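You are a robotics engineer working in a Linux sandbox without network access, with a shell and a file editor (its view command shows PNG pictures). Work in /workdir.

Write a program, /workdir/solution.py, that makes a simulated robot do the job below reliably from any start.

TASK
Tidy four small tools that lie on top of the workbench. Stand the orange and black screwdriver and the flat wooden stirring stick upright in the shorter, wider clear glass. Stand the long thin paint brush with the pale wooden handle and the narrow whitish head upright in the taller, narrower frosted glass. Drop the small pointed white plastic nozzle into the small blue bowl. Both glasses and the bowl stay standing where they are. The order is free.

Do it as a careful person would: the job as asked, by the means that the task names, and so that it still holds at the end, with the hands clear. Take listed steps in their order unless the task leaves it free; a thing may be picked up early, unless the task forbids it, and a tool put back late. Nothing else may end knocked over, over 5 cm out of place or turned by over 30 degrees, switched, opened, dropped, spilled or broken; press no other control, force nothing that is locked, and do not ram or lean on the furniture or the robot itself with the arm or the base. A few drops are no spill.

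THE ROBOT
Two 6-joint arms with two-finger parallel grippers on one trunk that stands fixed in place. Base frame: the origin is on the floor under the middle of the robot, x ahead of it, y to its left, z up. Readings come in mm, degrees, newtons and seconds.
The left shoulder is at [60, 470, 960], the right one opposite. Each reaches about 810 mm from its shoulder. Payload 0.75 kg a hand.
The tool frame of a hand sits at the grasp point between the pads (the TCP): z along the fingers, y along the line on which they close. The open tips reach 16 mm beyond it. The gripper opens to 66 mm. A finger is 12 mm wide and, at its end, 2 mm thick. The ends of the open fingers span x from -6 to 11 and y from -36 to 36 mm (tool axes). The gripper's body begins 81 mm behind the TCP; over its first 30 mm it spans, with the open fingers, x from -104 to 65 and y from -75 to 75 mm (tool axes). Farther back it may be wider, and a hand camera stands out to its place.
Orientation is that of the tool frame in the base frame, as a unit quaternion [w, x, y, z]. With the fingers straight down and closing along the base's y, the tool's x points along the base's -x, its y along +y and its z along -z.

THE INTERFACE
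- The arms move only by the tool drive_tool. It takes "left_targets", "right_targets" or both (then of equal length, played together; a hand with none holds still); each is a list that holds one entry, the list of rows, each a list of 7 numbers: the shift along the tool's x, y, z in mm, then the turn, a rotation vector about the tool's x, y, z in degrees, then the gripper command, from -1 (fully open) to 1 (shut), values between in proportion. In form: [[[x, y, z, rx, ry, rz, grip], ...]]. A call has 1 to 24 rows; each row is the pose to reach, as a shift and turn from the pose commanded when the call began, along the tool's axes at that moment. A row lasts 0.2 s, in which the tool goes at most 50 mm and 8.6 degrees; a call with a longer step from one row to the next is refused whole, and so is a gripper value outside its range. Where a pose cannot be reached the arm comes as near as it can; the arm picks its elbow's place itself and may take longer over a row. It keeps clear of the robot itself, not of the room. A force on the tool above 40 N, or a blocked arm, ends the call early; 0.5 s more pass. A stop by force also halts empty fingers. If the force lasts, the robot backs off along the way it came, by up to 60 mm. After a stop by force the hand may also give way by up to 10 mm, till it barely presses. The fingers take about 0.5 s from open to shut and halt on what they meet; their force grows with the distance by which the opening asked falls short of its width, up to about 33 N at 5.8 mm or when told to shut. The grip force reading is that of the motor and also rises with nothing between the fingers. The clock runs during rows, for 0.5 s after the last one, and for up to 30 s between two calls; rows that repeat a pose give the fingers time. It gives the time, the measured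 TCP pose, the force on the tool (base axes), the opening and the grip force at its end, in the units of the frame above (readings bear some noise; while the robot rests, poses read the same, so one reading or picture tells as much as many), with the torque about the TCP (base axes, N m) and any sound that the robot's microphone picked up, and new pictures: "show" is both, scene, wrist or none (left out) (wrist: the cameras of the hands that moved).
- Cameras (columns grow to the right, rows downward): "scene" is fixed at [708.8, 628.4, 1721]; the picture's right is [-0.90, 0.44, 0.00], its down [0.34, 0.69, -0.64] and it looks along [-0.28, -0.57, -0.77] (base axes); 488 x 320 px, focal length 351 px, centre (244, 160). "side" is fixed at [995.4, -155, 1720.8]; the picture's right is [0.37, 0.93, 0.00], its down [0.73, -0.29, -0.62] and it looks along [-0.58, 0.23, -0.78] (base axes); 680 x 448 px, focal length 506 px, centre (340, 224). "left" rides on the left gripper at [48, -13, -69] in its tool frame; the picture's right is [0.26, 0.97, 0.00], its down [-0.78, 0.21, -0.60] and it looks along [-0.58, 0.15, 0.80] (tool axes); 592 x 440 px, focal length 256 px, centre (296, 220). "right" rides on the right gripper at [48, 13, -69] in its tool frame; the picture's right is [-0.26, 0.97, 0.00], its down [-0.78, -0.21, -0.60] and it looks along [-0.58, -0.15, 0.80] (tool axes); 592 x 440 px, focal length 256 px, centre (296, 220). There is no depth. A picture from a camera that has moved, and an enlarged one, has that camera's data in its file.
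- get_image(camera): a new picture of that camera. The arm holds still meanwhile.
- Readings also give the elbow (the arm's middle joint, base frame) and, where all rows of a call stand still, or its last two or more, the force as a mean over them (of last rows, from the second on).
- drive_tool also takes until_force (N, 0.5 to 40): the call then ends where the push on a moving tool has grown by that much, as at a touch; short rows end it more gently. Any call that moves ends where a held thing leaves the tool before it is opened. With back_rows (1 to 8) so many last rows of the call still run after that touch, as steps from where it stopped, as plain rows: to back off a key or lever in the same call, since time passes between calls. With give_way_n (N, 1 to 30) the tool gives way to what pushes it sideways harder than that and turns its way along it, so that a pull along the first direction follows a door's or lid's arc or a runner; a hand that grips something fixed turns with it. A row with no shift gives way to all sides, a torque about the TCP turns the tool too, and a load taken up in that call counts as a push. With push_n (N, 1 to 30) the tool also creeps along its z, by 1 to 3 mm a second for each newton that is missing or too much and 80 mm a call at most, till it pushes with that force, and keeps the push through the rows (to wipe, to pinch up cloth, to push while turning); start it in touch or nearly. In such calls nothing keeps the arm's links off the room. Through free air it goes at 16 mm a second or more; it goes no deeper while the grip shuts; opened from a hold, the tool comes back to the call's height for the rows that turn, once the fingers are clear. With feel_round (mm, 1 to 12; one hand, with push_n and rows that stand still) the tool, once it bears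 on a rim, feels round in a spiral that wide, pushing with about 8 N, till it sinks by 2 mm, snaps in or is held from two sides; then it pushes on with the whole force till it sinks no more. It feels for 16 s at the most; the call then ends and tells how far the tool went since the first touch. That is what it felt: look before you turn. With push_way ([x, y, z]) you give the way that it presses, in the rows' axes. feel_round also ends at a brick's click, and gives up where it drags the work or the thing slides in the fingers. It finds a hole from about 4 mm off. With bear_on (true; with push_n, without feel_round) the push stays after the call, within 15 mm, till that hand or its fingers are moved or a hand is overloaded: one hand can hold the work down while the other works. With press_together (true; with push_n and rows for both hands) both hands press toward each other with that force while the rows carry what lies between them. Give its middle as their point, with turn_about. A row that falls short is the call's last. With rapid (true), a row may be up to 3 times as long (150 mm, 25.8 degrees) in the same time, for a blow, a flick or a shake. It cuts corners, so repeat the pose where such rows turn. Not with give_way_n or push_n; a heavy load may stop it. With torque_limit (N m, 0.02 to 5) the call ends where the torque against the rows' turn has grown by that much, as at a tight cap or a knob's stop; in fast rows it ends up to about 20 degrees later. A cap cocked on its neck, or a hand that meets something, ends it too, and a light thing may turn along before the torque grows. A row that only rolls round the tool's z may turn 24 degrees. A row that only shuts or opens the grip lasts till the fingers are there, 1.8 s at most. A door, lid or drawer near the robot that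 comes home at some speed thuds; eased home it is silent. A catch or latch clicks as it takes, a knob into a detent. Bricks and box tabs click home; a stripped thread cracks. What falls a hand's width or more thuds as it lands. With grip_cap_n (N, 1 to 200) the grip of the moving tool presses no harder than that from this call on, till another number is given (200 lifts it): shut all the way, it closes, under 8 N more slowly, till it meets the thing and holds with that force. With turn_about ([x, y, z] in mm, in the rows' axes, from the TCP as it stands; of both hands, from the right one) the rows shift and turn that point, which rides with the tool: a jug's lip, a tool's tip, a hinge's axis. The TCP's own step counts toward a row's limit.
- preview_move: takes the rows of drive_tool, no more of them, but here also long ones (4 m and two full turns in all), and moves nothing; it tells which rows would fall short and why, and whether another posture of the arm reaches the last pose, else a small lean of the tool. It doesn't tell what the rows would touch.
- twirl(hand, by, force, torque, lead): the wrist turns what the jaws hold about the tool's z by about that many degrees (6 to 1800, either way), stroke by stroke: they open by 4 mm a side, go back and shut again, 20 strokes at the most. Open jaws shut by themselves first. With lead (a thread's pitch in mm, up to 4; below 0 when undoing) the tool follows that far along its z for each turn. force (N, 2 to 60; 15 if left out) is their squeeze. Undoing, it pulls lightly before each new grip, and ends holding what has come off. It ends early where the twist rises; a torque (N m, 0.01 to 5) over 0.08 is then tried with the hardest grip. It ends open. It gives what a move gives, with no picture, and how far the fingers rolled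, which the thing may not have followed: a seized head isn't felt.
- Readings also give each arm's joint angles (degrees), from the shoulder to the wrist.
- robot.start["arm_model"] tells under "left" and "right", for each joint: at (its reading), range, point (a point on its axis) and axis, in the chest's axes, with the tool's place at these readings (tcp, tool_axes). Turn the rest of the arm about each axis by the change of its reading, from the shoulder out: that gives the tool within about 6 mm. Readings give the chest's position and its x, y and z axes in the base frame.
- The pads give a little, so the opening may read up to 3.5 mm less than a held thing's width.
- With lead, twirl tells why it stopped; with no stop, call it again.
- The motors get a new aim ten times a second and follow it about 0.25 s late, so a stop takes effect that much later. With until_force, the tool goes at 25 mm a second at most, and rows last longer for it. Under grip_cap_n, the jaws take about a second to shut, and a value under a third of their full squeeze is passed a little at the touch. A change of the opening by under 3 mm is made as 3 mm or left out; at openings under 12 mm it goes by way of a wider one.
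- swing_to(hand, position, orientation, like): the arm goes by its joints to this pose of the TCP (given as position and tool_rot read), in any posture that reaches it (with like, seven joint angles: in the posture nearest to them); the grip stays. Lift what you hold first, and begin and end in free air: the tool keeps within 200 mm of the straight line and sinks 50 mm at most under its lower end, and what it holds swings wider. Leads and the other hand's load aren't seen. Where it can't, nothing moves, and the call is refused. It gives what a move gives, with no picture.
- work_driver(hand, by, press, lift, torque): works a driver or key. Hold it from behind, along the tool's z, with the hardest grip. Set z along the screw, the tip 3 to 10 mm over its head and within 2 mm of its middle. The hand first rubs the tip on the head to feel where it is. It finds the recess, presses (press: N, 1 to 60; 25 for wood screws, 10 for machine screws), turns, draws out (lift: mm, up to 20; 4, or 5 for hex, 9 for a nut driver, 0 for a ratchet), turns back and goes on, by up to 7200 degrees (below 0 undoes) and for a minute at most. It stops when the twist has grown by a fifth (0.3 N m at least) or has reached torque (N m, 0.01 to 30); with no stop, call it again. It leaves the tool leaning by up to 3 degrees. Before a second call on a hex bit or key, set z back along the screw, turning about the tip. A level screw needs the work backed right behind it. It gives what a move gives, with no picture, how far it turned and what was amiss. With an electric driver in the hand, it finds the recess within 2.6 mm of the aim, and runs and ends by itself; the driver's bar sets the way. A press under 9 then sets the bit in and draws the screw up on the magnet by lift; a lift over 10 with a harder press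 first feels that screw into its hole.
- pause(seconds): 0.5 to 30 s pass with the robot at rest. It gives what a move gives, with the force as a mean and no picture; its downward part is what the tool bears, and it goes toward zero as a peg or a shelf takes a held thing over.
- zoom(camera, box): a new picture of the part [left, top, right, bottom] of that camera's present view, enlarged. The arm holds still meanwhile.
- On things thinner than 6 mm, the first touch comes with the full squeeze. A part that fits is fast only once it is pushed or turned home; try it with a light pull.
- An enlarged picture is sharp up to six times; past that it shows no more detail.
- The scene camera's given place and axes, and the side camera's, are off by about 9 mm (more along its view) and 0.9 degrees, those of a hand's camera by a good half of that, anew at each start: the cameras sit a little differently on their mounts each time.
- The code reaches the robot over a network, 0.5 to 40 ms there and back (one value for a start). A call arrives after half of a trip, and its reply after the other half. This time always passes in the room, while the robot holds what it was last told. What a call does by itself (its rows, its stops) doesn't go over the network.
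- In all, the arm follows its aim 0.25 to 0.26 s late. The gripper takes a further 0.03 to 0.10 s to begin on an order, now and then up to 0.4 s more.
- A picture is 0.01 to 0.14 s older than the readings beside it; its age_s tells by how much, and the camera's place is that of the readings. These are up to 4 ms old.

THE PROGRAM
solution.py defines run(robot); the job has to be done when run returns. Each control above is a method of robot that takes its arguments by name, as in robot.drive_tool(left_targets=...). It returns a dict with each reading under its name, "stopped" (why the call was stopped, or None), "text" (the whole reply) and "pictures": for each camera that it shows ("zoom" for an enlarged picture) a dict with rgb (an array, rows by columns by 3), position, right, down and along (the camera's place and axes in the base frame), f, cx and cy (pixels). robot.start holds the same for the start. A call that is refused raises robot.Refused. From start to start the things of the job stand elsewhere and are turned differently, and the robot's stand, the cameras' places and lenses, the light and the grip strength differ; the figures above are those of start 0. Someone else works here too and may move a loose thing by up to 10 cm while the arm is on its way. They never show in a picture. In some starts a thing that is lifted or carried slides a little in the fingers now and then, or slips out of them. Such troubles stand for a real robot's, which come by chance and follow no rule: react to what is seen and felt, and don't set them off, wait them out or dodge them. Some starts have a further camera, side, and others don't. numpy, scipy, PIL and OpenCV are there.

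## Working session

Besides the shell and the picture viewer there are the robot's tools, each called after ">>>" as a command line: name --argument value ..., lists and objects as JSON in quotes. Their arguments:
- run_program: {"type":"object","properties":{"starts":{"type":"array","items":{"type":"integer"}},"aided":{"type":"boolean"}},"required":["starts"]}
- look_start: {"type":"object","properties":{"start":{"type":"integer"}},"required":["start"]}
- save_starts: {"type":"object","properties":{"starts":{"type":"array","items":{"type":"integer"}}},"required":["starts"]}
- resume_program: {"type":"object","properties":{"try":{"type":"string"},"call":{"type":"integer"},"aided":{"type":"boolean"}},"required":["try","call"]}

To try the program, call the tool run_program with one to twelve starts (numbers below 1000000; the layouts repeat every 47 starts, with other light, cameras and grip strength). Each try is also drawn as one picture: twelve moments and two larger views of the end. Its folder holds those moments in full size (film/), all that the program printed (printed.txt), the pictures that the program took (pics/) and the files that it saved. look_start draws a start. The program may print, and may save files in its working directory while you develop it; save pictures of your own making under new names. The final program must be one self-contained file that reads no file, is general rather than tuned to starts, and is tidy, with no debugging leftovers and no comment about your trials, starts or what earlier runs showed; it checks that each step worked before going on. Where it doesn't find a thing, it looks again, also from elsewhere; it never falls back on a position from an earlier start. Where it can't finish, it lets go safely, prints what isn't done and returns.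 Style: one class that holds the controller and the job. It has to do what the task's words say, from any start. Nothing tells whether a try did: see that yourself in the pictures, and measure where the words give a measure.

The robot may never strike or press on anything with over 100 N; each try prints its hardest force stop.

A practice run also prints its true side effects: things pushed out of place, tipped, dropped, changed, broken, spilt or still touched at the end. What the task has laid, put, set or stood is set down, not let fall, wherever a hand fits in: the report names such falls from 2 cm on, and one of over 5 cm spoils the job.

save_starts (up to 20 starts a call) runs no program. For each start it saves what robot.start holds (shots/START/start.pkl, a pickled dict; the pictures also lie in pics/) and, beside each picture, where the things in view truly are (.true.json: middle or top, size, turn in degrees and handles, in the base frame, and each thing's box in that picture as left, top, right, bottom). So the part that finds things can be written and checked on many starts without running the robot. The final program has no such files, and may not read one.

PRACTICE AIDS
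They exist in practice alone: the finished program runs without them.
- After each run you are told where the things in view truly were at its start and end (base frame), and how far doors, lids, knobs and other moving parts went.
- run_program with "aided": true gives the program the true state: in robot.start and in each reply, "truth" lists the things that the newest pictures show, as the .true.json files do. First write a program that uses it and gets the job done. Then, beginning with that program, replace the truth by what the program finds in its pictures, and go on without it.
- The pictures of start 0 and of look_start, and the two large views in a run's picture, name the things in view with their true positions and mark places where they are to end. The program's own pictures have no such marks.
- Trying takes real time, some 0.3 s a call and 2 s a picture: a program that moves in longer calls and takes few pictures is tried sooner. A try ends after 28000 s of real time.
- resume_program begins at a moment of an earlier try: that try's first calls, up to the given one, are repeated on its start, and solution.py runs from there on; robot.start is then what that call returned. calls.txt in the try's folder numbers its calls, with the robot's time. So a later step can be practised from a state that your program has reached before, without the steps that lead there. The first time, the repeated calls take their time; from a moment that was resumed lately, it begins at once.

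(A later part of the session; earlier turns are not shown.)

```bash
cd /workdir; cat dev/src/50_control.py
```

```text
# ---------------------------------------------------------------- the controller and the job

PARKED = {"left": (250.0, 470.0, 1200.0), "right": (250.0, -470.0, 1200.0)}
SURVEY = {"left": [(480, 330), (560, 230), (520, 60)], "right": [(480, -200), (580, -100), (520, 60)]}
SEARCH_SPOTS = [(350, 50), (480, 330), (480, -200), (560, 230), (580, -100), (520, 60)]
EXPECTED = {"screwdriver": 0.33, "brush": 0.33, "stick": 0.33, "nozzle": 0.45, "clear glass": 0.3, "frosted glass": 0.3,
            "bowl": 0.45}  # the least quality of a fit that counts where the thing is expected
CERTAIN = {"screwdriver": 0.24, "brush": 0.27, "stick": 0.31, "nozzle": 0.54, "clear glass": 0.17,
           "frosted glass": 0.17, "bowl": 0.25}  # the least certainty of one elsewhere on the bench
GOOD = {"screwdriver": 0.45, "brush": 0.5, "stick": 0.58, "nozzle": 0.66}  # a quality that calls for no more search
INSIDE = {"screwdriver": 0.3, "brush": 0.29, "stick": 0.44, "nozzle": 0.49}  # the least one in the glass or bowl
HELD = 0.39  # the least quality of a fit in a hand
# Shares of the way down still to go at which a held thing is measured, each with its tolerance.
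GLASS_STATIONS, BOWL_STATIONS = ((1, 6), (0.79, 2.5), (0.5, 4), (0.12, 3)), ((1, 6), (0.3, 6))
ROUNDS = 20  # of taking stock and putting one tool away
STOCK = ("bowl", "frosted glass", "clear glass", "brush", "screwdriver", "stick", "nozzle")  # in the order sought
RIVALS = {"clear glass": "frosted glass", "frosted glass": "clear glass"}


class Setback(Exception):
    """A step did not work; the job takes stock and goes on from what it finds."""


class Tidier:
    """Moves the arms, keeps track of the things on the bench and does the job."""

    def __init__(self, robot):
        self.robot, self.state = robot, dict(robot.start)
        self.random = np.random.default_rng(0)
        self.cameras = {name: view_of(name, picture) for name, picture in robot.start["pictures"].items()}
        self.fixed = [name for name in self.cameras if name not in HANDS]
        self.arms = {}
        for hand in HANDS:
            arm = arm_from_model(self.state["arm_model"][hand], np.array(self.state["chest position"]))
            arm.command, arm.aim = self.tool(hand), self.joints(hand)
            arm.way, arm.trim, arm.opening = np.zeros(6), np.zeros(6), FULL_OPENING
            arm.load = arm.way_out = None
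            arm.mount = arm.given_mount = np.linalg.inv(arm.command) @ self.cameras[hand].given
            arm.error = arm.camera_error = np.eye(4)  # the true tool pose in the frame of the one that is read
            self.arms[hand] = arm
        self.height, self.area, self.map = BENCH_HEIGHT, WORK_AREA, None
        self.things, self.clutter = {}, np.zeros((0, 3))  # where each thing was last seen; points of all else
        self.found, self.done = set(), set()  # what the last look showed at all, and showed put away
        self.handled, self.delivered = set(), set()  # what has been gripped, and let go in its glass or bowl
        self.attempts = dict.fromkeys(HOMES, 0)

    # ------------------------------------------------------------ moving

    def tool(self, hand):
        """The tool pose as the motors read it."""
        w, x, y, z = self.state[hand + "_tool_rot"]
        return pose(Rotation.from_quat([x, y, z, w]).as_matrix(), self.state[hand + "_position"])

    def joints(self, hand):
        return np.array(self.state[hand + "_joint angles"])[JOINTS]

    def width(self, hand):
        return self.state[hand + "_gripper_width"]

    def drive(self, hand, poses, **options):
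        """Commands these tool poses, one a row."""
        arm, rows = self.arms[hand], []
        for target in poses:
            last = rows[-1] if rows else arm.command
            count = int(np.max(np.array(gap(last, target)) / [48, 8.2])) + 1
            rows.extend(between(last, target, np.arange(1, count + 1) / count))
        grip = 1 - 2 * arm.opening / FULL_OPENING
        for part in np.array_split(np.array(rows), -(-len(rows) // 24)):
            steps = np.linalg.inv(arm.command) @ part
            table = np.column_stack([steps[:, :3, 3], turn_of(steps[:, :3, :3]), np.full(len(part), grip)])
            self.state.update(self.robot.drive_tool(**{hand + "_targets": [table.tolist()]}, **options))
            if self.state["stopped"]:
                arm.command, arm.aim, arm.trim = self.tool(hand), self.joints(hand), np.zeros(6)
                raise Setback(f"the {hand} hand was stopped: {self.state['stopped']}")
            arm.command = part[-1]

    def grip(self, hand, opening, **options):
        arm = self.arms[hand]
        arm.opening = min(opening, FULL_OPENING)
        self.drive(hand, [arm.command] * 3, **options)

    def follow(self, hand, waypoints, speed):
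        """Moves through joint waypoints, leading each joint by its friction."""
        arm, commands = self.arms[hand], []
        for q in eased(np.array([arm.aim, *waypoints]), arm, speed):
            arm.way = np.where(np.abs(q - arm.aim) > 0.08, np.sign(q - arm.aim), arm.way)
            arm.aim = q
            commands.append(q + arm.trim + friction_lead(arm, q, arm.way))
        self.drive(hand, forward(arm, np.array(commands))[0])
        if np.abs(self.joints(hand) - arm.aim).max() > 15:
            arm.aim = self.joints(hand)
            raise Setback(f"the {hand} arm did not follow its way")

    def settle(self, hand, tolerance=2.0, rounds=4):
        """Trims the command until the readings show the pose aimed at."""
        arm = self.arms[hand]
        for _ in range(rounds):
            distance, angle = gap(self.tool(hand), forward(arm, arm.aim)[0])
            if distance < tolerance and angle < tolerance / 2:
                return
            miss = np.clip(arm.aim - self.joints(hand), -2, 2)
            miss[np.abs(miss) < 0.12] = 0
            arm.trim = np.clip(arm.trim + np.where(miss * arm.way < 0, 0.5, 0.9) * miss, -3, 3)
            arm.way = np.where(miss != 0, np.sign(miss), arm.way)
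            self.drive(hand, [forward(arm, arm.aim + arm.trim + friction_lead(arm, arm.aim, arm.way))[0]])

    def glide(self, hand, tool, speed=15):
        """Moves straight to a tool pose, as it would read."""
        arm = self.arms[hand]
        waypoints = inverse(arm, between(forward(arm, arm.aim)[0], tool, np.linspace(0, 1, 7)))
        if joint_room(arm, waypoints).min() < -5 or np.abs(np.diff(waypoints, axis=0)).max() > 40:
            raise Setback(f"the {hand} hand cannot go straight on")
        self.follow(hand, waypoints[1:], speed)

    def travel(self, hand, tool):
        """Moves around all obstacles to a tool pose, as it would read."""
        arm = self.arms[hand]
        goal, room = inverse(arm, tool), self.room(hand)
        if joint_room(arm, goal) < -5:
            raise Setback(f"the {hand} hand cannot reach its goal")
        if np.abs(goal - arm.aim).max() < 0.5:
            return
        for _ in range(3):
            waypoints, free = route(room, arm, goal, self.width(hand), arm.load, self.random)
            if free > 4:
                arm.trim = np.zeros(6)
                return self.follow(hand, waypoints, 30 if arm.load else 42)
        raise Setback(f"the {hand} hand finds no free way")

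    def park(self):
        for hand in sorted(HANDS, key=lambda hand: -self.tool(hand)[0, 3]):
            self.travel(hand, pose(axes(-UP, -heading(0.0)), PARKED[hand]))
            if self.arms[hand].opening < FULL_OPENING:
                self.grip(hand, FULL_OPENING)

    def room(self, hand, without=(), other_at=None):
        """What a hand has to keep clear of."""
        other = self.arms[other_hand(hand)]
        held = [arm.load.name for arm in self.arms.values() if arm.load]
        points = [self.skin_of(name) for name in self.things if name not in [*without, *held]]
        q = other.aim[None] if other_at is None else np.vstack([other.aim, other_at])
        return Record(things=cKDTree(np.concatenate([self.clutter, *points])), height=self.height,
                      arm=cKDTree(arm_balls(other, q, FULL_OPENING, other.load)[0].reshape(-1, 3)))

    def skin_of(self, name):
        return placed(self.things[name], skin(SHAPES[name]))

    # ------------------------------------------------------------ looking

    def enlarged(self, whole, points, pixel_size=1.0):
        """A view of these points at about pixel_size mm a pixel, stitched from enlarged pictures."""
        pixels, depth = project(whole, points)
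        size = np.array(whole.rgb.shape[1::-1])
        low, high = np.maximum(pixels.min(0) - 8, 0), np.minimum(pixels.max(0) + 8, size)
        if depth.min() < 20 or np.any(high - low < 4):
            return []
        times = int(np.clip(round(depth.mean() / whole.f / pixel_size), 1, 6))
        tile = size / times
        count = np.ceil((high - low) / tile - 0.08).clip(1, times).astype(int)
        span = count * np.floor(tile)
        first = np.round(np.clip((low + high - span) / 2, 0, size - span))
        tiles = []
        for index in np.ndindex(*count):
            corner = np.minimum(first + index * np.floor(tile), np.floor(size - tile))
            reply = self.robot.zoom(camera=whole.name, box=[*corner.tolist(), *(corner + tile).tolist()])
            tiles.append(view_of(whole.name, reply["pictures"]["zoom"], whole.frame))
        return [stitch(tiles)]

    def fixed_views(self, points, pixel_size=1.0):
        return [view for name in self.fixed for view in self.enlarged(self.cameras[name], points, pixel_size)]

    def hand_view(self, hand):
        """A new picture from a hand's camera, posed by what is known of that arm's error."""
        arm = self.arms[hand]
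        view = view_of(hand, self.robot.get_image(camera=hand)["pictures"][hand])
        view.tool = view.given @ np.linalg.inv(arm.given_mount)
        view.frame = view.tool @ arm.camera_error @ arm.mount
        return view

    def learn_error(self, view):
        arm = self.arms[view.name]
        arm.error = arm.camera_error = np.linalg.inv(view.tool) @ view.frame @ np.linalg.inv(arm.mount)

    def aligned_views(self, hand):
        """A hand's new view, if the bench's grain tells where it was taken from."""
        if (self.tool(hand) @ self.arms[hand].mount)[2, 2] > -0.2:
            return []
        view = self.hand_view(hand)
        if align(view, self.map, self.height) < 14:
            return []
        self.learn_error(view)
        return [view]

    def watch(self, hand, points, other_at=None, least_distance=280):
        """Takes a hand to where its camera sees these points, out of the other arm's and the cameras' way."""
        arm, middle, count = self.arms[hand], points.mean(0), 5000
        outward = np.degrees(np.arctan2(*(middle - arm.shoulder)[1::-1]))
        way, slant = outward + self.random.normal(0, 30, count), np.radians(self.random.uniform(25, 74, (count, 1)))
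        along = heading(way) * np.sin(slant) - UP * np.cos(slant)
        distance = self.random.uniform(least_distance, 700, count)
        right = heading(way + 90 + self.random.normal(0, 15, count))
        eyes = middle - distance[:, None] * along
        tools = pose(axes(along, right), eyes) @ np.linalg.inv(arm.error @ arm.mount)
        cost = awkwardness(self.room(hand, other_at=other_at), arm, tools, FULL_OPENING, wanted=35)
        cost += (np.maximum(slant[:, 0] - 1, 0) / 0.25) ** 2
        cost += ((distance - 340) / 250) ** 2 + (np.maximum(self.height + 200 - tools[:, 2, 3], 0) / 40) ** 2
        tools, eyes, cost = (a[np.argsort(cost)[:150]] for a in (tools, eyes, cost))
        if not np.isfinite(cost[0]):
            raise Setback(f"the {hand} hand finds no place to look from")
        other = self.arms[other_hand(hand)]
        own = arm_balls(arm, np.nan_to_num(inverse(arm, tools)), FULL_OPENING)
        cost += 3 * hidden_share(eyes, points, own[0][:, :12], own[1][:12])
        cost += 4 * hidden_share(eyes, points, *arm_balls(other, other.aim if other_at is None else other_at[0], 30))
        for name in self.fixed:
            eye = self.cameras[name].frame[:3, 3]
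            cost += 2 * hidden_share(eye, points, *own)
            cost += (unit((eyes - middle) * [1, 1, 0]) @ unit((eye - middle) * [1, 1, 0])) ** 2 / len(self.fixed)
        self.travel(hand, tools[np.argmin(cost)])

    def look_down(self, hand, spot):
        """Points a hand's camera at a spot of the bench from high above."""
        arm, target = self.arms[hand], np.array([*spot, self.height])
        outward = unit((target - arm.shoulder) * [1, 1, 0])
        rotation = axes(0.15 * outward - UP, -outward)
        self.travel(hand, pose(rotation, target - 320 * rotation @ unit([-0.65, 0, 0.75])))

    def area_points(self):
        return np.array([(x, y, self.height + z) for x in (220, 800) for y in (-320, 520) for z in (0, 100)])

    def survey(self):
        """Looks the bench over with all cameras, and brings their views into one frame."""
        self.park()
        fixed = sorted(self.fixed_views(self.area_points()), key=lambda view: -view.f)
        taken = []
        for hand in HANDS:
            for spot in SURVEY[hand]:
                self.look_down(hand, spot)
                taken.append(self.hand_view(hand))
            self.park()
            arm = self.arms[hand]
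            mount = measured_mount([view for view in taken if view.name == hand], arm.given_mount)
            arm.mount = arm.mount if mount is None else mount
        views = fixed[:1]
        for view in 2 * (fixed[1:] + taken):
            if not any(view is known for known in views):
                if align(view, merge([top_view(known, self.height) for known in views]), self.height):
                    views.append(view)
        for view in taken:
            view.given = view.tool @ self.arms[view.name].mount
        for _ in range(2):
            self.height = adjust(views, self.height)
        self.map = merge([top_view(view, self.height) for view in views])
        for view in views:
            if view.name in HANDS:
                self.learn_error(view)
            else:
                self.cameras[view.name].frame = view.frame
        self.fixed = [view.name for view in views if view.name not in HANDS]
        self.area = bench_area(views, self.height)
        return views

    def is_other_thing(self, name, fit, views):
        """Whether a fit lies on a thing already found, or is better explained by the other glass."""
        if name in RIVALS and refine(views, SHAPES[RIVALS[name]], fit.frame, STANDING).score > fit.score:
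            return True
        middle = middle_of(name, fit.frame)
        if name == "nozzle" and np.any(norm(self.clutter[:, :2] - middle[:2]) < 10):
            return True
        return any(norm(self.skin_of(other) - middle).min() < 10 for other in self.found & set(HOMES))

    def fit_in_place(self, name, views):
        shape = SHAPES[name]
        spread = STANDING if name in FLOORS else (1.5, 0.2, 0, 0.3, 3, 10) if shape.flat else (3, 1.5, 0, 1.5, 3, 5)
< truncated lines 276-435 >
...0], (tools + above) / 2, None),
                                     (rooms[1], (tools + above) / 2, load), (rooms[0], leaving(name, tools), None)):
            left = np.isfinite(cost)
            cost[left] += 0.5 * awkwardness(room, arm, poses[left], opening, carried, wanted=12)
        left = np.argsort(cost)[:40]
        frames, cost, q = frames[left], cost[left], np.nan_to_num(inverse(arm, above[left]))
        lower_end = self.things[HOMES[name]][:3, 3] + np.outer([0.5, 1, 1.4], UP * SHAPES[HOMES[name]].length)
        for camera in self.fixed:
            cost += 0.7 * hidden_share(self.cameras[camera].frame[:3, 3], lower_end, *arm_balls(arm, q, opening))
        return cost.min(), frames[np.argmin(cost)]

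    def rooms(self, hand, name):
        """What a hand must keep clear of, and what the thing in it must."""
        return self.room(hand, [name]), self.room(hand, [name, HOMES[name], *self.inside(HOMES[name])])

    def plan(self, name):
        """The hand and grip with which a tool is best picked up and put away, or None."""
        shape, rests, best = SHAPES[name], self.rests_of(name), Record(cost=np.inf)
        frames = [self.things[name]] + shape.flat * [self.things[name] @ pose(np.diag([1, -1, -1]), UP * shape.length)]
        for kind, hand, frame in product(GRIPS[name], HANDS, frames):
            arm, rooms, opening = self.arms[hand], self.rooms(hand, name), kind[0]
            choices, costs = grips(name, frame, self.height, *kind)
            if self.attempts[name] > 1:  # what has failed twice is not done in just the same way again
                costs += self.random.uniform(0, min(2 * self.attempts[name], 8), len(costs))
            tools = frame @ choices @ np.linalg.inv(arm.error)
            for distance, width in ((0, opening), (35, FULL_OPENING), (HOVER, FULL_OPENING)):
                costs += awkwardness(rooms[0], arm, backed(tools, distance), width) * (1 if distance == 0 else 0.4)
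            for i in np.argsort(costs)[:25]:
                if costs[i] >= best.cost:
                    break
                load = Record(name=name, frame=np.linalg.inv(choices[i]), opening=opening)
                cost, slide = lifting(rooms[0], arm, tools[i], load)
                cost += costs[i] + min(self.placing(hand, load, rooms, rests)[0], DETOUR)
                if cost < best.cost:
                    best = Record(cost=cost, name=name, hand=hand, frame=frame, grip=choices[i], opening=opening,
                                  slide=slide)
        return best if np.isfinite(best.cost) else None

    def is_pinned(self, name):
        """Whether another tool lies across this one."""
        own = self.skin_of(name)
        for other in self.found & set(HOMES) - self.done - {name}:
            points = self.skin_of(other)
            distance, index = cKDTree(own[:, :2]).query(points[:, :2])
            if np.any(distance < 5) and np.mean(points[distance < 5, 2] - own[index[distance < 5], 2]) > 0:
                return True
        return False

    def next_plan(self):
        """A plan for the first tool, in the order of HOMES, that lies free and can be put away with ease."""
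        plans = []
        for name in HOMES:
            if name not in self.done and {name, HOMES[name]} <= self.found:
                plan = self.plan(name)
                if plan:
                    plan.cost += 7 * self.attempts[name] + 60 * self.is_pinned(name)
                    plan.cost += 45 * (name == "stick" and "screwdriver" not in self.done)
                    if plan.cost < 12:
                        return plan
                    plans.append(plan)
        return min(plans, key=lambda plan: plan.cost, default=None)

    # ------------------------------------------------------------ the job

    def holds(self, hand):
        load = self.arms[hand].load
        return load is not None and self.width(hand) > 0.5 * load.width

    def pick(self, plan):
        """Steers a hand onto a tool by its camera, pinches the tool and lifts it."""
        name, hand, arm = plan.name, plan.hand, self.arms[plan.hand]
        self.things[name] = plan.frame
        self.attempts[name] += 1

        def goal(distance):
            return backed(self.things[name] @ plan.grip, distance) @ np.linalg.inv(arm.error)

        self.travel(hand, goal(HOVER))
        arm.way_out = goal(HOVER)
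        spot = goal(0)[:3, 3]
        near = [other for other in self.found - self.done if norm(self.skin_of(other) - spot).min() < 200]
        for distance, watched in ((HOVER, near), (35, [name])):
            self.glide(hand, goal(distance))
            for _ in range(3):
                self.settle(hand)
                views = self.aligned_views(hand)
                views += self.fixed_views(np.concatenate([self.skin_of(other) for other in watched]), 1.2)
                for other in watched:
                    if self.has_moved(other, views):
                        raise Setback(f"the {other} has been moved")
                if distance == HOVER or max(np.array(gap(self.tool(hand), goal(distance))) / [4, 1.5]) < 1:
                    break
                self.glide(hand, goal(distance))
        self.grip(hand, plan.opening)
        press = PRESS.get(name, 0)
        self.glide(hand, goal(-press), 10)
        self.settle(hand, tolerance=max(2, press + 1.5), rounds=2)
        if gap(self.tool(hand), goal(0))[0] > 9:
            raise Setback(f"the {hand} hand does not get down to the {name}")
        self.grip(hand, 0, grip_cap_n=SQUEEZE.get(name, 200))
        shape = SHAPES[name]
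        width = 2 * np.interp(plan.grip[2, 3], shape.heights, shape.radii)
        if not max(width - 8, 1.5) < self.width(hand) < width + 6:
            raise Setback(f"the {hand} hand missed the {name}")
        self.handled.add(name)
        self.delivered.discard(name)
        in_hand = squared(np.linalg.inv(plan.grip))
        arm.load = Record(name=name, frame=in_hand, opening=plan.opening, width=self.width(hand))
        arm.way_out = shifted(goal(HOVER), plan.slide)
        if plan.slide.any():
            self.glide(hand, shifted(goal(SLIDE_HEIGHT), plan.slide), 10)
        self.glide(hand, arm.way_out)
        arm.way_out = None
        self.check_hold(hand)
        self.refit_load(hand, self.aligned_views(hand) + self.fixed_views(self.load_points(hand)))

    def load_points(self, hand):
        return placed(self.held(hand), skin(SHAPES[self.arms[hand].load.name]))

    def check_hold(self, hand):
        if not self.holds(hand):
            raise Setback(f"the {self.arms[hand].load.name} has slipped out of the {hand} hand")

    def find_home(self, hand):
        """Looks from several places for the glass or bowl of what a hand holds."""
        home, watcher = HOMES[self.arms[hand].load.name], other_hand(hand)
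        print(f"the {home} is not where it was")
        self.back_out(hand)
        views = self.fixed_views(self.area_points())
        for spot in middle_of(home, self.things[home]) + 100 * heading(np.array([0.0, 120, 240])):
            with suppress(Setback):
                self.watch(watcher, ring(spot, 60), least_distance=380)
                views += self.aligned_views(watcher)
        if not self.find(home, views):
            raise Setback(f"the {home} is not to be seen")
        for other in self.inside(home):
            self.find(other, views)

    def observe(self, hand, with_load):
        """Measures the home of what a hand holds, and that thing; False if one of them is not as expected."""
        self.check_hold(hand)
        home = HOMES[self.arms[hand].load.name]
        own = self.aligned_views(hand) if with_load else []
        points = np.concatenate([self.skin_of(home)] + with_load * [self.load_points(hand)])
        views = self.fixed_views(points)
        views += [view for whole in self.aligned_views(other_hand(hand)) for view in self.enlarged(whole, points, 0.8)]
        if self.has_moved(home, views):
            self.find_home(hand)
            return False
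        return not with_load or self.refit_load(hand, own + views)

    def lower(self, hand, rest):
        """Lowers a held thing to its rest, steering by the cameras; False if that has to be planned anew."""
        arm, name = self.arms[hand], self.arms[hand].load.name
        rest = np.linalg.inv(self.things[HOMES[name]]) @ rest

        def goal(share):
            return self.tool_for(hand, raised(name, self.things[HOMES[name]] @ rest, share))

        for share, tolerance in BOWL_STATIONS if name == "nozzle" else GLASS_STATIONS:
            for _ in range(4):
                if joint_room(arm, inverse(arm, np.array([goal(share), goal(0)]))).min() < 0:
                    return False
                self.glide(hand, goal(share))
                arm.way_out = goal(1)
                if share == 1 or (self.tool(hand) - goal(share))[2, 3] < 12:
                    self.settle(hand, rounds=3)
                if share < 1 and (self.tool(hand) - goal(share))[2, 3] > (5 if share > 0.3 else 9):
                    print(f"the {name} meets something on its way down")
                    return False
                if not self.observe(hand, True):
                    return False
                miss = (self.held(hand) - raised(name, self.things[HOMES[name]] @ rest, share))[:3, 3]
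                if share < 1 and (norm(miss[:2]) > 3.5 * tolerance or miss[2] > 14):
                    print(f"the {name} is off its way down")
                    return False
                if norm(miss[:2]) < tolerance:
                    break
        self.glide(hand, goal(0), 8)
        self.settle(hand, rounds=2)
        self.check_hold(hand)
        return True

    def bring_over(self, hand, rest):
        """Carries a held tool over its rest, with the other hand watching; False if its home has been moved."""
        arm, name = self.arms[hand], self.arms[hand].load.name
        above, tool = self.tool_for(hand, np.array([raised(name, rest), rest]))
        postures = inverse(arm, np.array([above, tool, leaving(name, tool)]))
        sights = self.things[HOMES[name]][:3, 3] + np.outer([0.2, 0.7, 1.2, 1.7], UP * SHAPES[HOMES[name]].length)
        with suppress(Setback):
            self.watch(other_hand(hand), sights, postures)
        if not self.observe(hand, False):
            return False
        self.travel(hand, above)
        return True

    def put(self, hand):
        """Sets a held tool into its glass or bowl and lets go."""
        arm, name = self.arms[hand], self.arms[hand].load.name
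        for _ in range(6):
            self.back_out(hand)
            cost, rest = self.placing(hand, arm.load, self.rooms(hand, name), self.rests_of(name))
            if cost > 2 * DETOUR:
                break
            try:
                if self.bring_over(hand, rest) and self.lower(hand, rest):
                    self.delivered.add(name)
                    return self.let_go(hand, leaving(name, forward(arm, arm.aim)[0]))
            except Setback as setback:
                if not self.holds(hand):
                    raise
                print(setback)
        raise Setback(f"the {hand} hand finds no way to put the {name} away")

    def let_go(self, hand, way_out):
        arm = self.arms[hand]
        if self.holds(hand):
            self.things[arm.load.name] = self.held(hand)
        opening, arm.load, arm.way_out = arm.load.opening, None, way_out
        self.grip(hand, opening, grip_cap_n=200)
        self.back_out(hand)

    def back_out(self, hand):
        """Returns a hand from among the things to free air."""
        arm = self.arms[hand]
        way_out, arm.way_out, arm.trim = arm.way_out, None, np.clip(arm.trim, -1, 1)
        for _ in range(0 if way_out is None else 3):
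            with suppress(Setback):
                return self.glide(hand, way_out)

    def lay_down(self, hand):
        """Lays a held tool on a free part of the bench, as flat as the grip allows."""
        arm, room, count = self.arms[hand], self.room(hand), 8000
        name, opening = arm.load.name, arm.load.opening
        spots = self.random.uniform(self.area[:, 0] + 80, [620, 300], (count, 2))
        tools = pose(axes(self.random.normal(0, 0.4, (count, 3)) - UP, self.random.normal(size=(count, 3))),
                     np.column_stack([spots, np.zeros(count)]))
        points = np.vstack([placed(arm.load.frame, skin(SHAPES[name])[::5]), fingertips(opening)])
        tools[:, 2, 3] = self.height + 2 - placed(tools, points)[..., 2].min(1)
        middles, tools = middle_of(name, tools @ arm.load.frame), tools @ np.linalg.inv(arm.error)
        cost = ((middles[:, 2] - self.height) / 10) ** 2 + np.where(within(self.area, middles, 90), 0, np.inf)
        for home in self.found & set(FLOORS):
            cost += (np.maximum(190 - norm((middles - self.things[home][:3, 3])[:, :2]), 0) / 40) ** 2
        cost += awkwardness(room, arm, tools, opening) + awkwardness(room, arm, backed(tools, HOVER), opening, arm.load)
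        cost += awkwardness(room, arm, shifted(tools, 25 * UP), opening, arm.load, wanted=25)
        if not np.isfinite(cost.min()):
            raise Setback(f"the {hand} hand finds no place for the {name}")
        tool = tools[np.argmin(cost)]
        self.travel(hand, backed(tool, HOVER))
        self.glide(hand, tool, 10)
        self.let_go(hand, backed(tool, HOVER))

    def free_hands(self):
        """Leaves both hands empty and in free air, whatever a setback has interrupted."""
        for hand, arm in self.arms.items():
            if self.holds(hand):
                self.back_out(hand)
                self.lay_down(hand)
            elif arm.load:
                self.let_go(hand, backed(self.tool(hand), 60))
            elif arm.way_out is not None:
                self.grip(hand, max(arm.opening, self.width(hand) + 15, 40), grip_cap_n=200)
                self.back_out(hand)

    def run(self):
        """Puts one tool away after another until a new look shows them all in place, or nothing more can be done."""
        troubles, idle = (Setback, self.robot.Refused, ValueError), 0
        for _ in range(ROUNDS):
            try:
                self.free_hands()
                self.take_stock()
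                plan = self.next_plan()
                idle = 0 if plan else idle + 1
                if len(self.done) == len(HOMES) or idle > 2:
                    break
                if plan:
                    self.pick(plan)
                    self.put(plan.hand)
            except troubles as trouble:
                print(trouble)
        for _ in range(8):
            with suppress(*troubles):
                self.free_hands()
                self.park()
                break
        for name in HOMES:
            print(f"the {name} is in the {HOMES[name]}" if name in self.done else f"not done: the {name}")


def run(robot):
    Tidier(robot).run()
```

```bash
cd /workdir; sed -n 268,440p dev/src/50_control.py
```

```text
        middle = middle_of(name, fit.frame)
        if name == "nozzle" and np.any(norm(self.clutter[:, :2] - middle[:2]) < 10):
            return True
        return any(norm(self.skin_of(other) - middle).min() < 10 for other in self.found & set(HOMES))

    def fit_in_place(self, name, views):
        shape = SHAPES[name]
        spread = STANDING if name in FLOORS else (1.5, 0.2, 0, 0.3, 3, 10) if shape.flat else (3, 1.5, 0, 1.5, 3, 5)
        return refine(views, shape, self.things[name], spread)

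    def unblocked(self, name, views):
        """Those of the views in which no tool that has been put away stands right before this one."""
        axis = placed(self.things[name], np.outer(np.linspace(0, SHAPES[name].length, 12), UP))
        for other in self.delivered - {name}:
            views = [view for view in views if hidden_share(view.frame[:3, 3], axis, self.skin_of(other), 5) < 0.75]
        return views

    def find_inside(self, name, views, least_quality):
        """Whether a tool is seen in its glass or bowl."""
        shape, home, frame = SHAPES[name], self.things[HOMES[name]], self.things[name]
        views = self.unblocked(name, views)

        def worth(fit):  # a place outside must fit clearly better
            return merit(fit) * (1 + is_inside(name, fit.frame, home))

        fit = refine(views, shape, frame, (2, 2, 6 * shape.flat, 3, 3, 2))
        if fit.quality < GOOD[name] and name != "nozzle":
            fit = max(fit, search_around(views, shape, frame, (7, 7, 20 * shape.flat, 8, 8, 3), 60), key=worth)
        if fit.quality < GOOD[name] - 0.05 or not is_inside(name, fit.frame, home):
            fit = max(fit, search_inside(views, name, home), key=worth)
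        if fit.quality < least_quality or not is_inside(name, fit.frame, home):
            return False
        self.things[name] = fit.frame
        return True

    def find_on_bench(self, name, views):
        """Whether a thing is seen where it was, or else near there, or else anywhere on the bench."""
        if name in self.things and name not in self.handled:
            fit = self.fit_in_place(name, views)
            if fit.quality > EXPECTED[name] + 0.1 * (name in HOMES) and max(gap(fit.frame, self.things[name])) < 5:
                self.things[name] = fit.frame
                return True
        areas = [self.area] + [WORK_AREA] * (name != "stick")  # the bench's edge would pass for a stick
        if name in self.things:
            near = middle_of(name, self.things[name])[:2, None] + [-200, 200]
            areas.insert(0, np.clip(near, self.area[:, :1], self.area[:, 1:]))
        for area in areas:
            for fit in search(views, name, self.height, area):
                if certainty(views, SHAPES[name], fit) > CERTAIN[name] and not self.is_other_thing(name, fit, views):
                    self.things[name] = fit.frame
                    return True
        return False

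    def find(self, name, views):
        """Looks for a thing in these views, first where it was left, and notes where it is."""
        self.found.discard(name)
        self.done.discard(name)
        may_be_inside = name in self.handled and HOMES[name] in self.found
        delivered = may_be_inside and name in self.delivered
        if not (delivered and self.find_inside(name, views, INSIDE[name]) or self.find_on_bench(name, views)
                or may_be_inside and not delivered and self.find_inside(name, views, INSIDE[name] + 0.07)):
            return False
        self.found.add(name)
        if name in HOMES and HOMES[name] in self.found and is_inside(name, self.things[name], self.things[HOMES[name]]):
            self.done.add(name)
        return True

    def overview(self):
        """Views of the whole bench from the fixed cameras and from both hands."""
        self.park()
        views = self.fixed_views(self.area_points())
        for hand in HANDS:
            self.watch(hand, ring(np.array([*SURVEY[hand][1], self.height + 40]), 100), least_distance=380)
            views += self.aligned_views(hand)
        return views

    def take_stock(self):
        """Finds every thing anew; for what is missed, the hands look again from elsewhere."""
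        first, unknown = self.map is None, set(STOCK) - set(self.things)
        views = self.survey() if first else self.overview()
        self.found = set()
        missing = [name for name in STOCK if not self.find(name, views)]
        likely = [HOMES[name] if name in self.handled else name for name in missing] + missing
        spots = [self.things[name][:2, 3] for name in likely if name in self.things] + SEARCH_SPOTS
        for spot in spots[:8]:
            if not missing:
                break
            print("looking again for", ", ".join(missing))
            for hand in HANDS:
                with suppress(Setback):
                    self.watch(hand, ring(np.array([*spot, self.height + 30]), 40))
                    views = views + self.aligned_views(hand)
            missing = [name for name in missing if not self.find(name, views)]
        if first:
            known = np.concatenate([np.zeros((1, 3))] + [self.skin_of(name) for name in self.things])
            self.clutter = clutter(views, self.height, self.area, known)
        else:
            for name in unknown & self.found:  # it has passed for clutter so far
                self.clutter = self.clutter[cKDTree(self.skin_of(name)[:, :2]).query(self.clutter[:, :2])[0] > 12]
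        self.park()

    def past_the_arms(self, name, views):
        """The views without those of a fixed camera before which an arm covers this thing."""
        for arm in self.arms.values():
            balls = arm_balls(arm, arm.aim, FULL_OPENING)
            views = [view for view in views
                     if view.name in HANDS or hidden_share(view.frame[:3, 3], self.skin_of(name), *balls) < 0.5]
        return views

    def has_moved(self, name, views):
        """Fits a thing near where it was; True if that place shows and the thing is no longer just there."""
        frame, fit = self.things[name], self.fit_in_place(name, views)
        least = EXPECTED[name] + 0.07 * (name in HOMES)
        if name in HOMES and fit.quality < least:  # a pale part of an arm may stand before it
            other = self.fit_in_place(name, self.past_the_arms(name, views))
            fit = other if other.quality > GOOD[name] else fit
        if fit.quality < least:
            faintly_there = not SHAPES[name].flat and fit.quality > 0.67 * least and gap(frame, fit.frame)[0] < 2
            return fit.seen > 0.7 and not faintly_there
        self.things[name] = fit.frame
        return max(gap(frame, fit.frame)) > 10

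    def held(self, hand):
        """The frame of what a hand holds."""
        arm = self.arms[hand]
        return self.tool(hand) @ arm.error @ arm.load.frame

    def tool_for(self, hand, frames, load=None):
        """The tool poses, as they would read, that bring what a hand holds to these frames."""
        arm = self.arms[hand]
        return frames @ np.linalg.inv(arm.error @ (load or arm.load).frame)

    def refit_load(self, hand, views):
        """Measures how a thing lies in the hand; False if it has slid far there or does not show clearly."""
        arm = self.arms[hand]
        load, tool = arm.load, self.tool(hand) @ arm.error
        fit = fit_held(views, load.name, tool, load.frame, 0 if any(view.name == hand for view in views) else 15)
        distance, angle = gap(self.held(hand), fit.frame)
        if fit.quality < HELD:
            return load.name == "nozzle" or (fit.quality > 0.28 and distance < 6 and angle < 3)
        load.frame = squared(np.linalg.inv(tool) @ fit.frame)
        arm.error = np.linalg.inv(self.tool(hand)) @ fit.frame @ np.linalg.inv(load.frame)
        return distance < 35 and angle < 10

    # ------------------------------------------------------------ planning

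    def rests_of(self, name):
        """Frames in which a tool may be let go in its glass or bowl, and what each costs."""
        home = shifted(np.eye(4), self.things[HOMES[name]][:3, 3])
        sharing = {other: np.linalg.inv(home) @ self.things[other] for other in self.inside(HOMES[name])}
        frames, cost = rests(name, self.random, sharing)
        tops = placed(frames, UP[None] * SHAPES[name].length)[:, 0, :2] + home[:2, 3]
        for other in set(self.things) - self.done - {name, HOMES[name], "bowl", "nozzle"}:
            cost += (50 / (cKDTree(self.skin_of(other)[:, :2]).query(tops)[0] + 30)) ** 2
        return home @ frames, cost

    def inside(self, home):
        return [name for name in self.done if HOMES[name] == home]

    def placing(self, hand, load, rooms, rests):
        """The cost of the best of these rests for what a hand holds, and that rest."""
        arm, name, opening = self.arms[hand], load.name, load.opening
        tools = self.tool_for(hand, rests[0], load)
        left = np.argsort(rests[1] + strain(arm, inverse(arm, tools)))[:600]
        frames, tools = rests[0][left], tools[left]
        above = self.tool_for(hand, raised(name, frames), load)
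        cost = rests[1][left] + awkwardness(rooms[0], arm, tools, opening)
        for room, poses, carried in ((rooms[0], above, load), (rooms[0], (tools + above) / 2, None),
                                     (rooms[1], (tools + above) / 2, load), (rooms[0], leaving(name, tools), None)):
            left = np.isfinite(cost)
            cost[left] += 0.5 * awkwardness(room, arm, poses[left], opening, carried, wanted=12)
        left = np.argsort(cost)[:40]
        frames, cost, q = frames[left], cost[left], np.nan_to_num(inverse(arm, above[left]))
```

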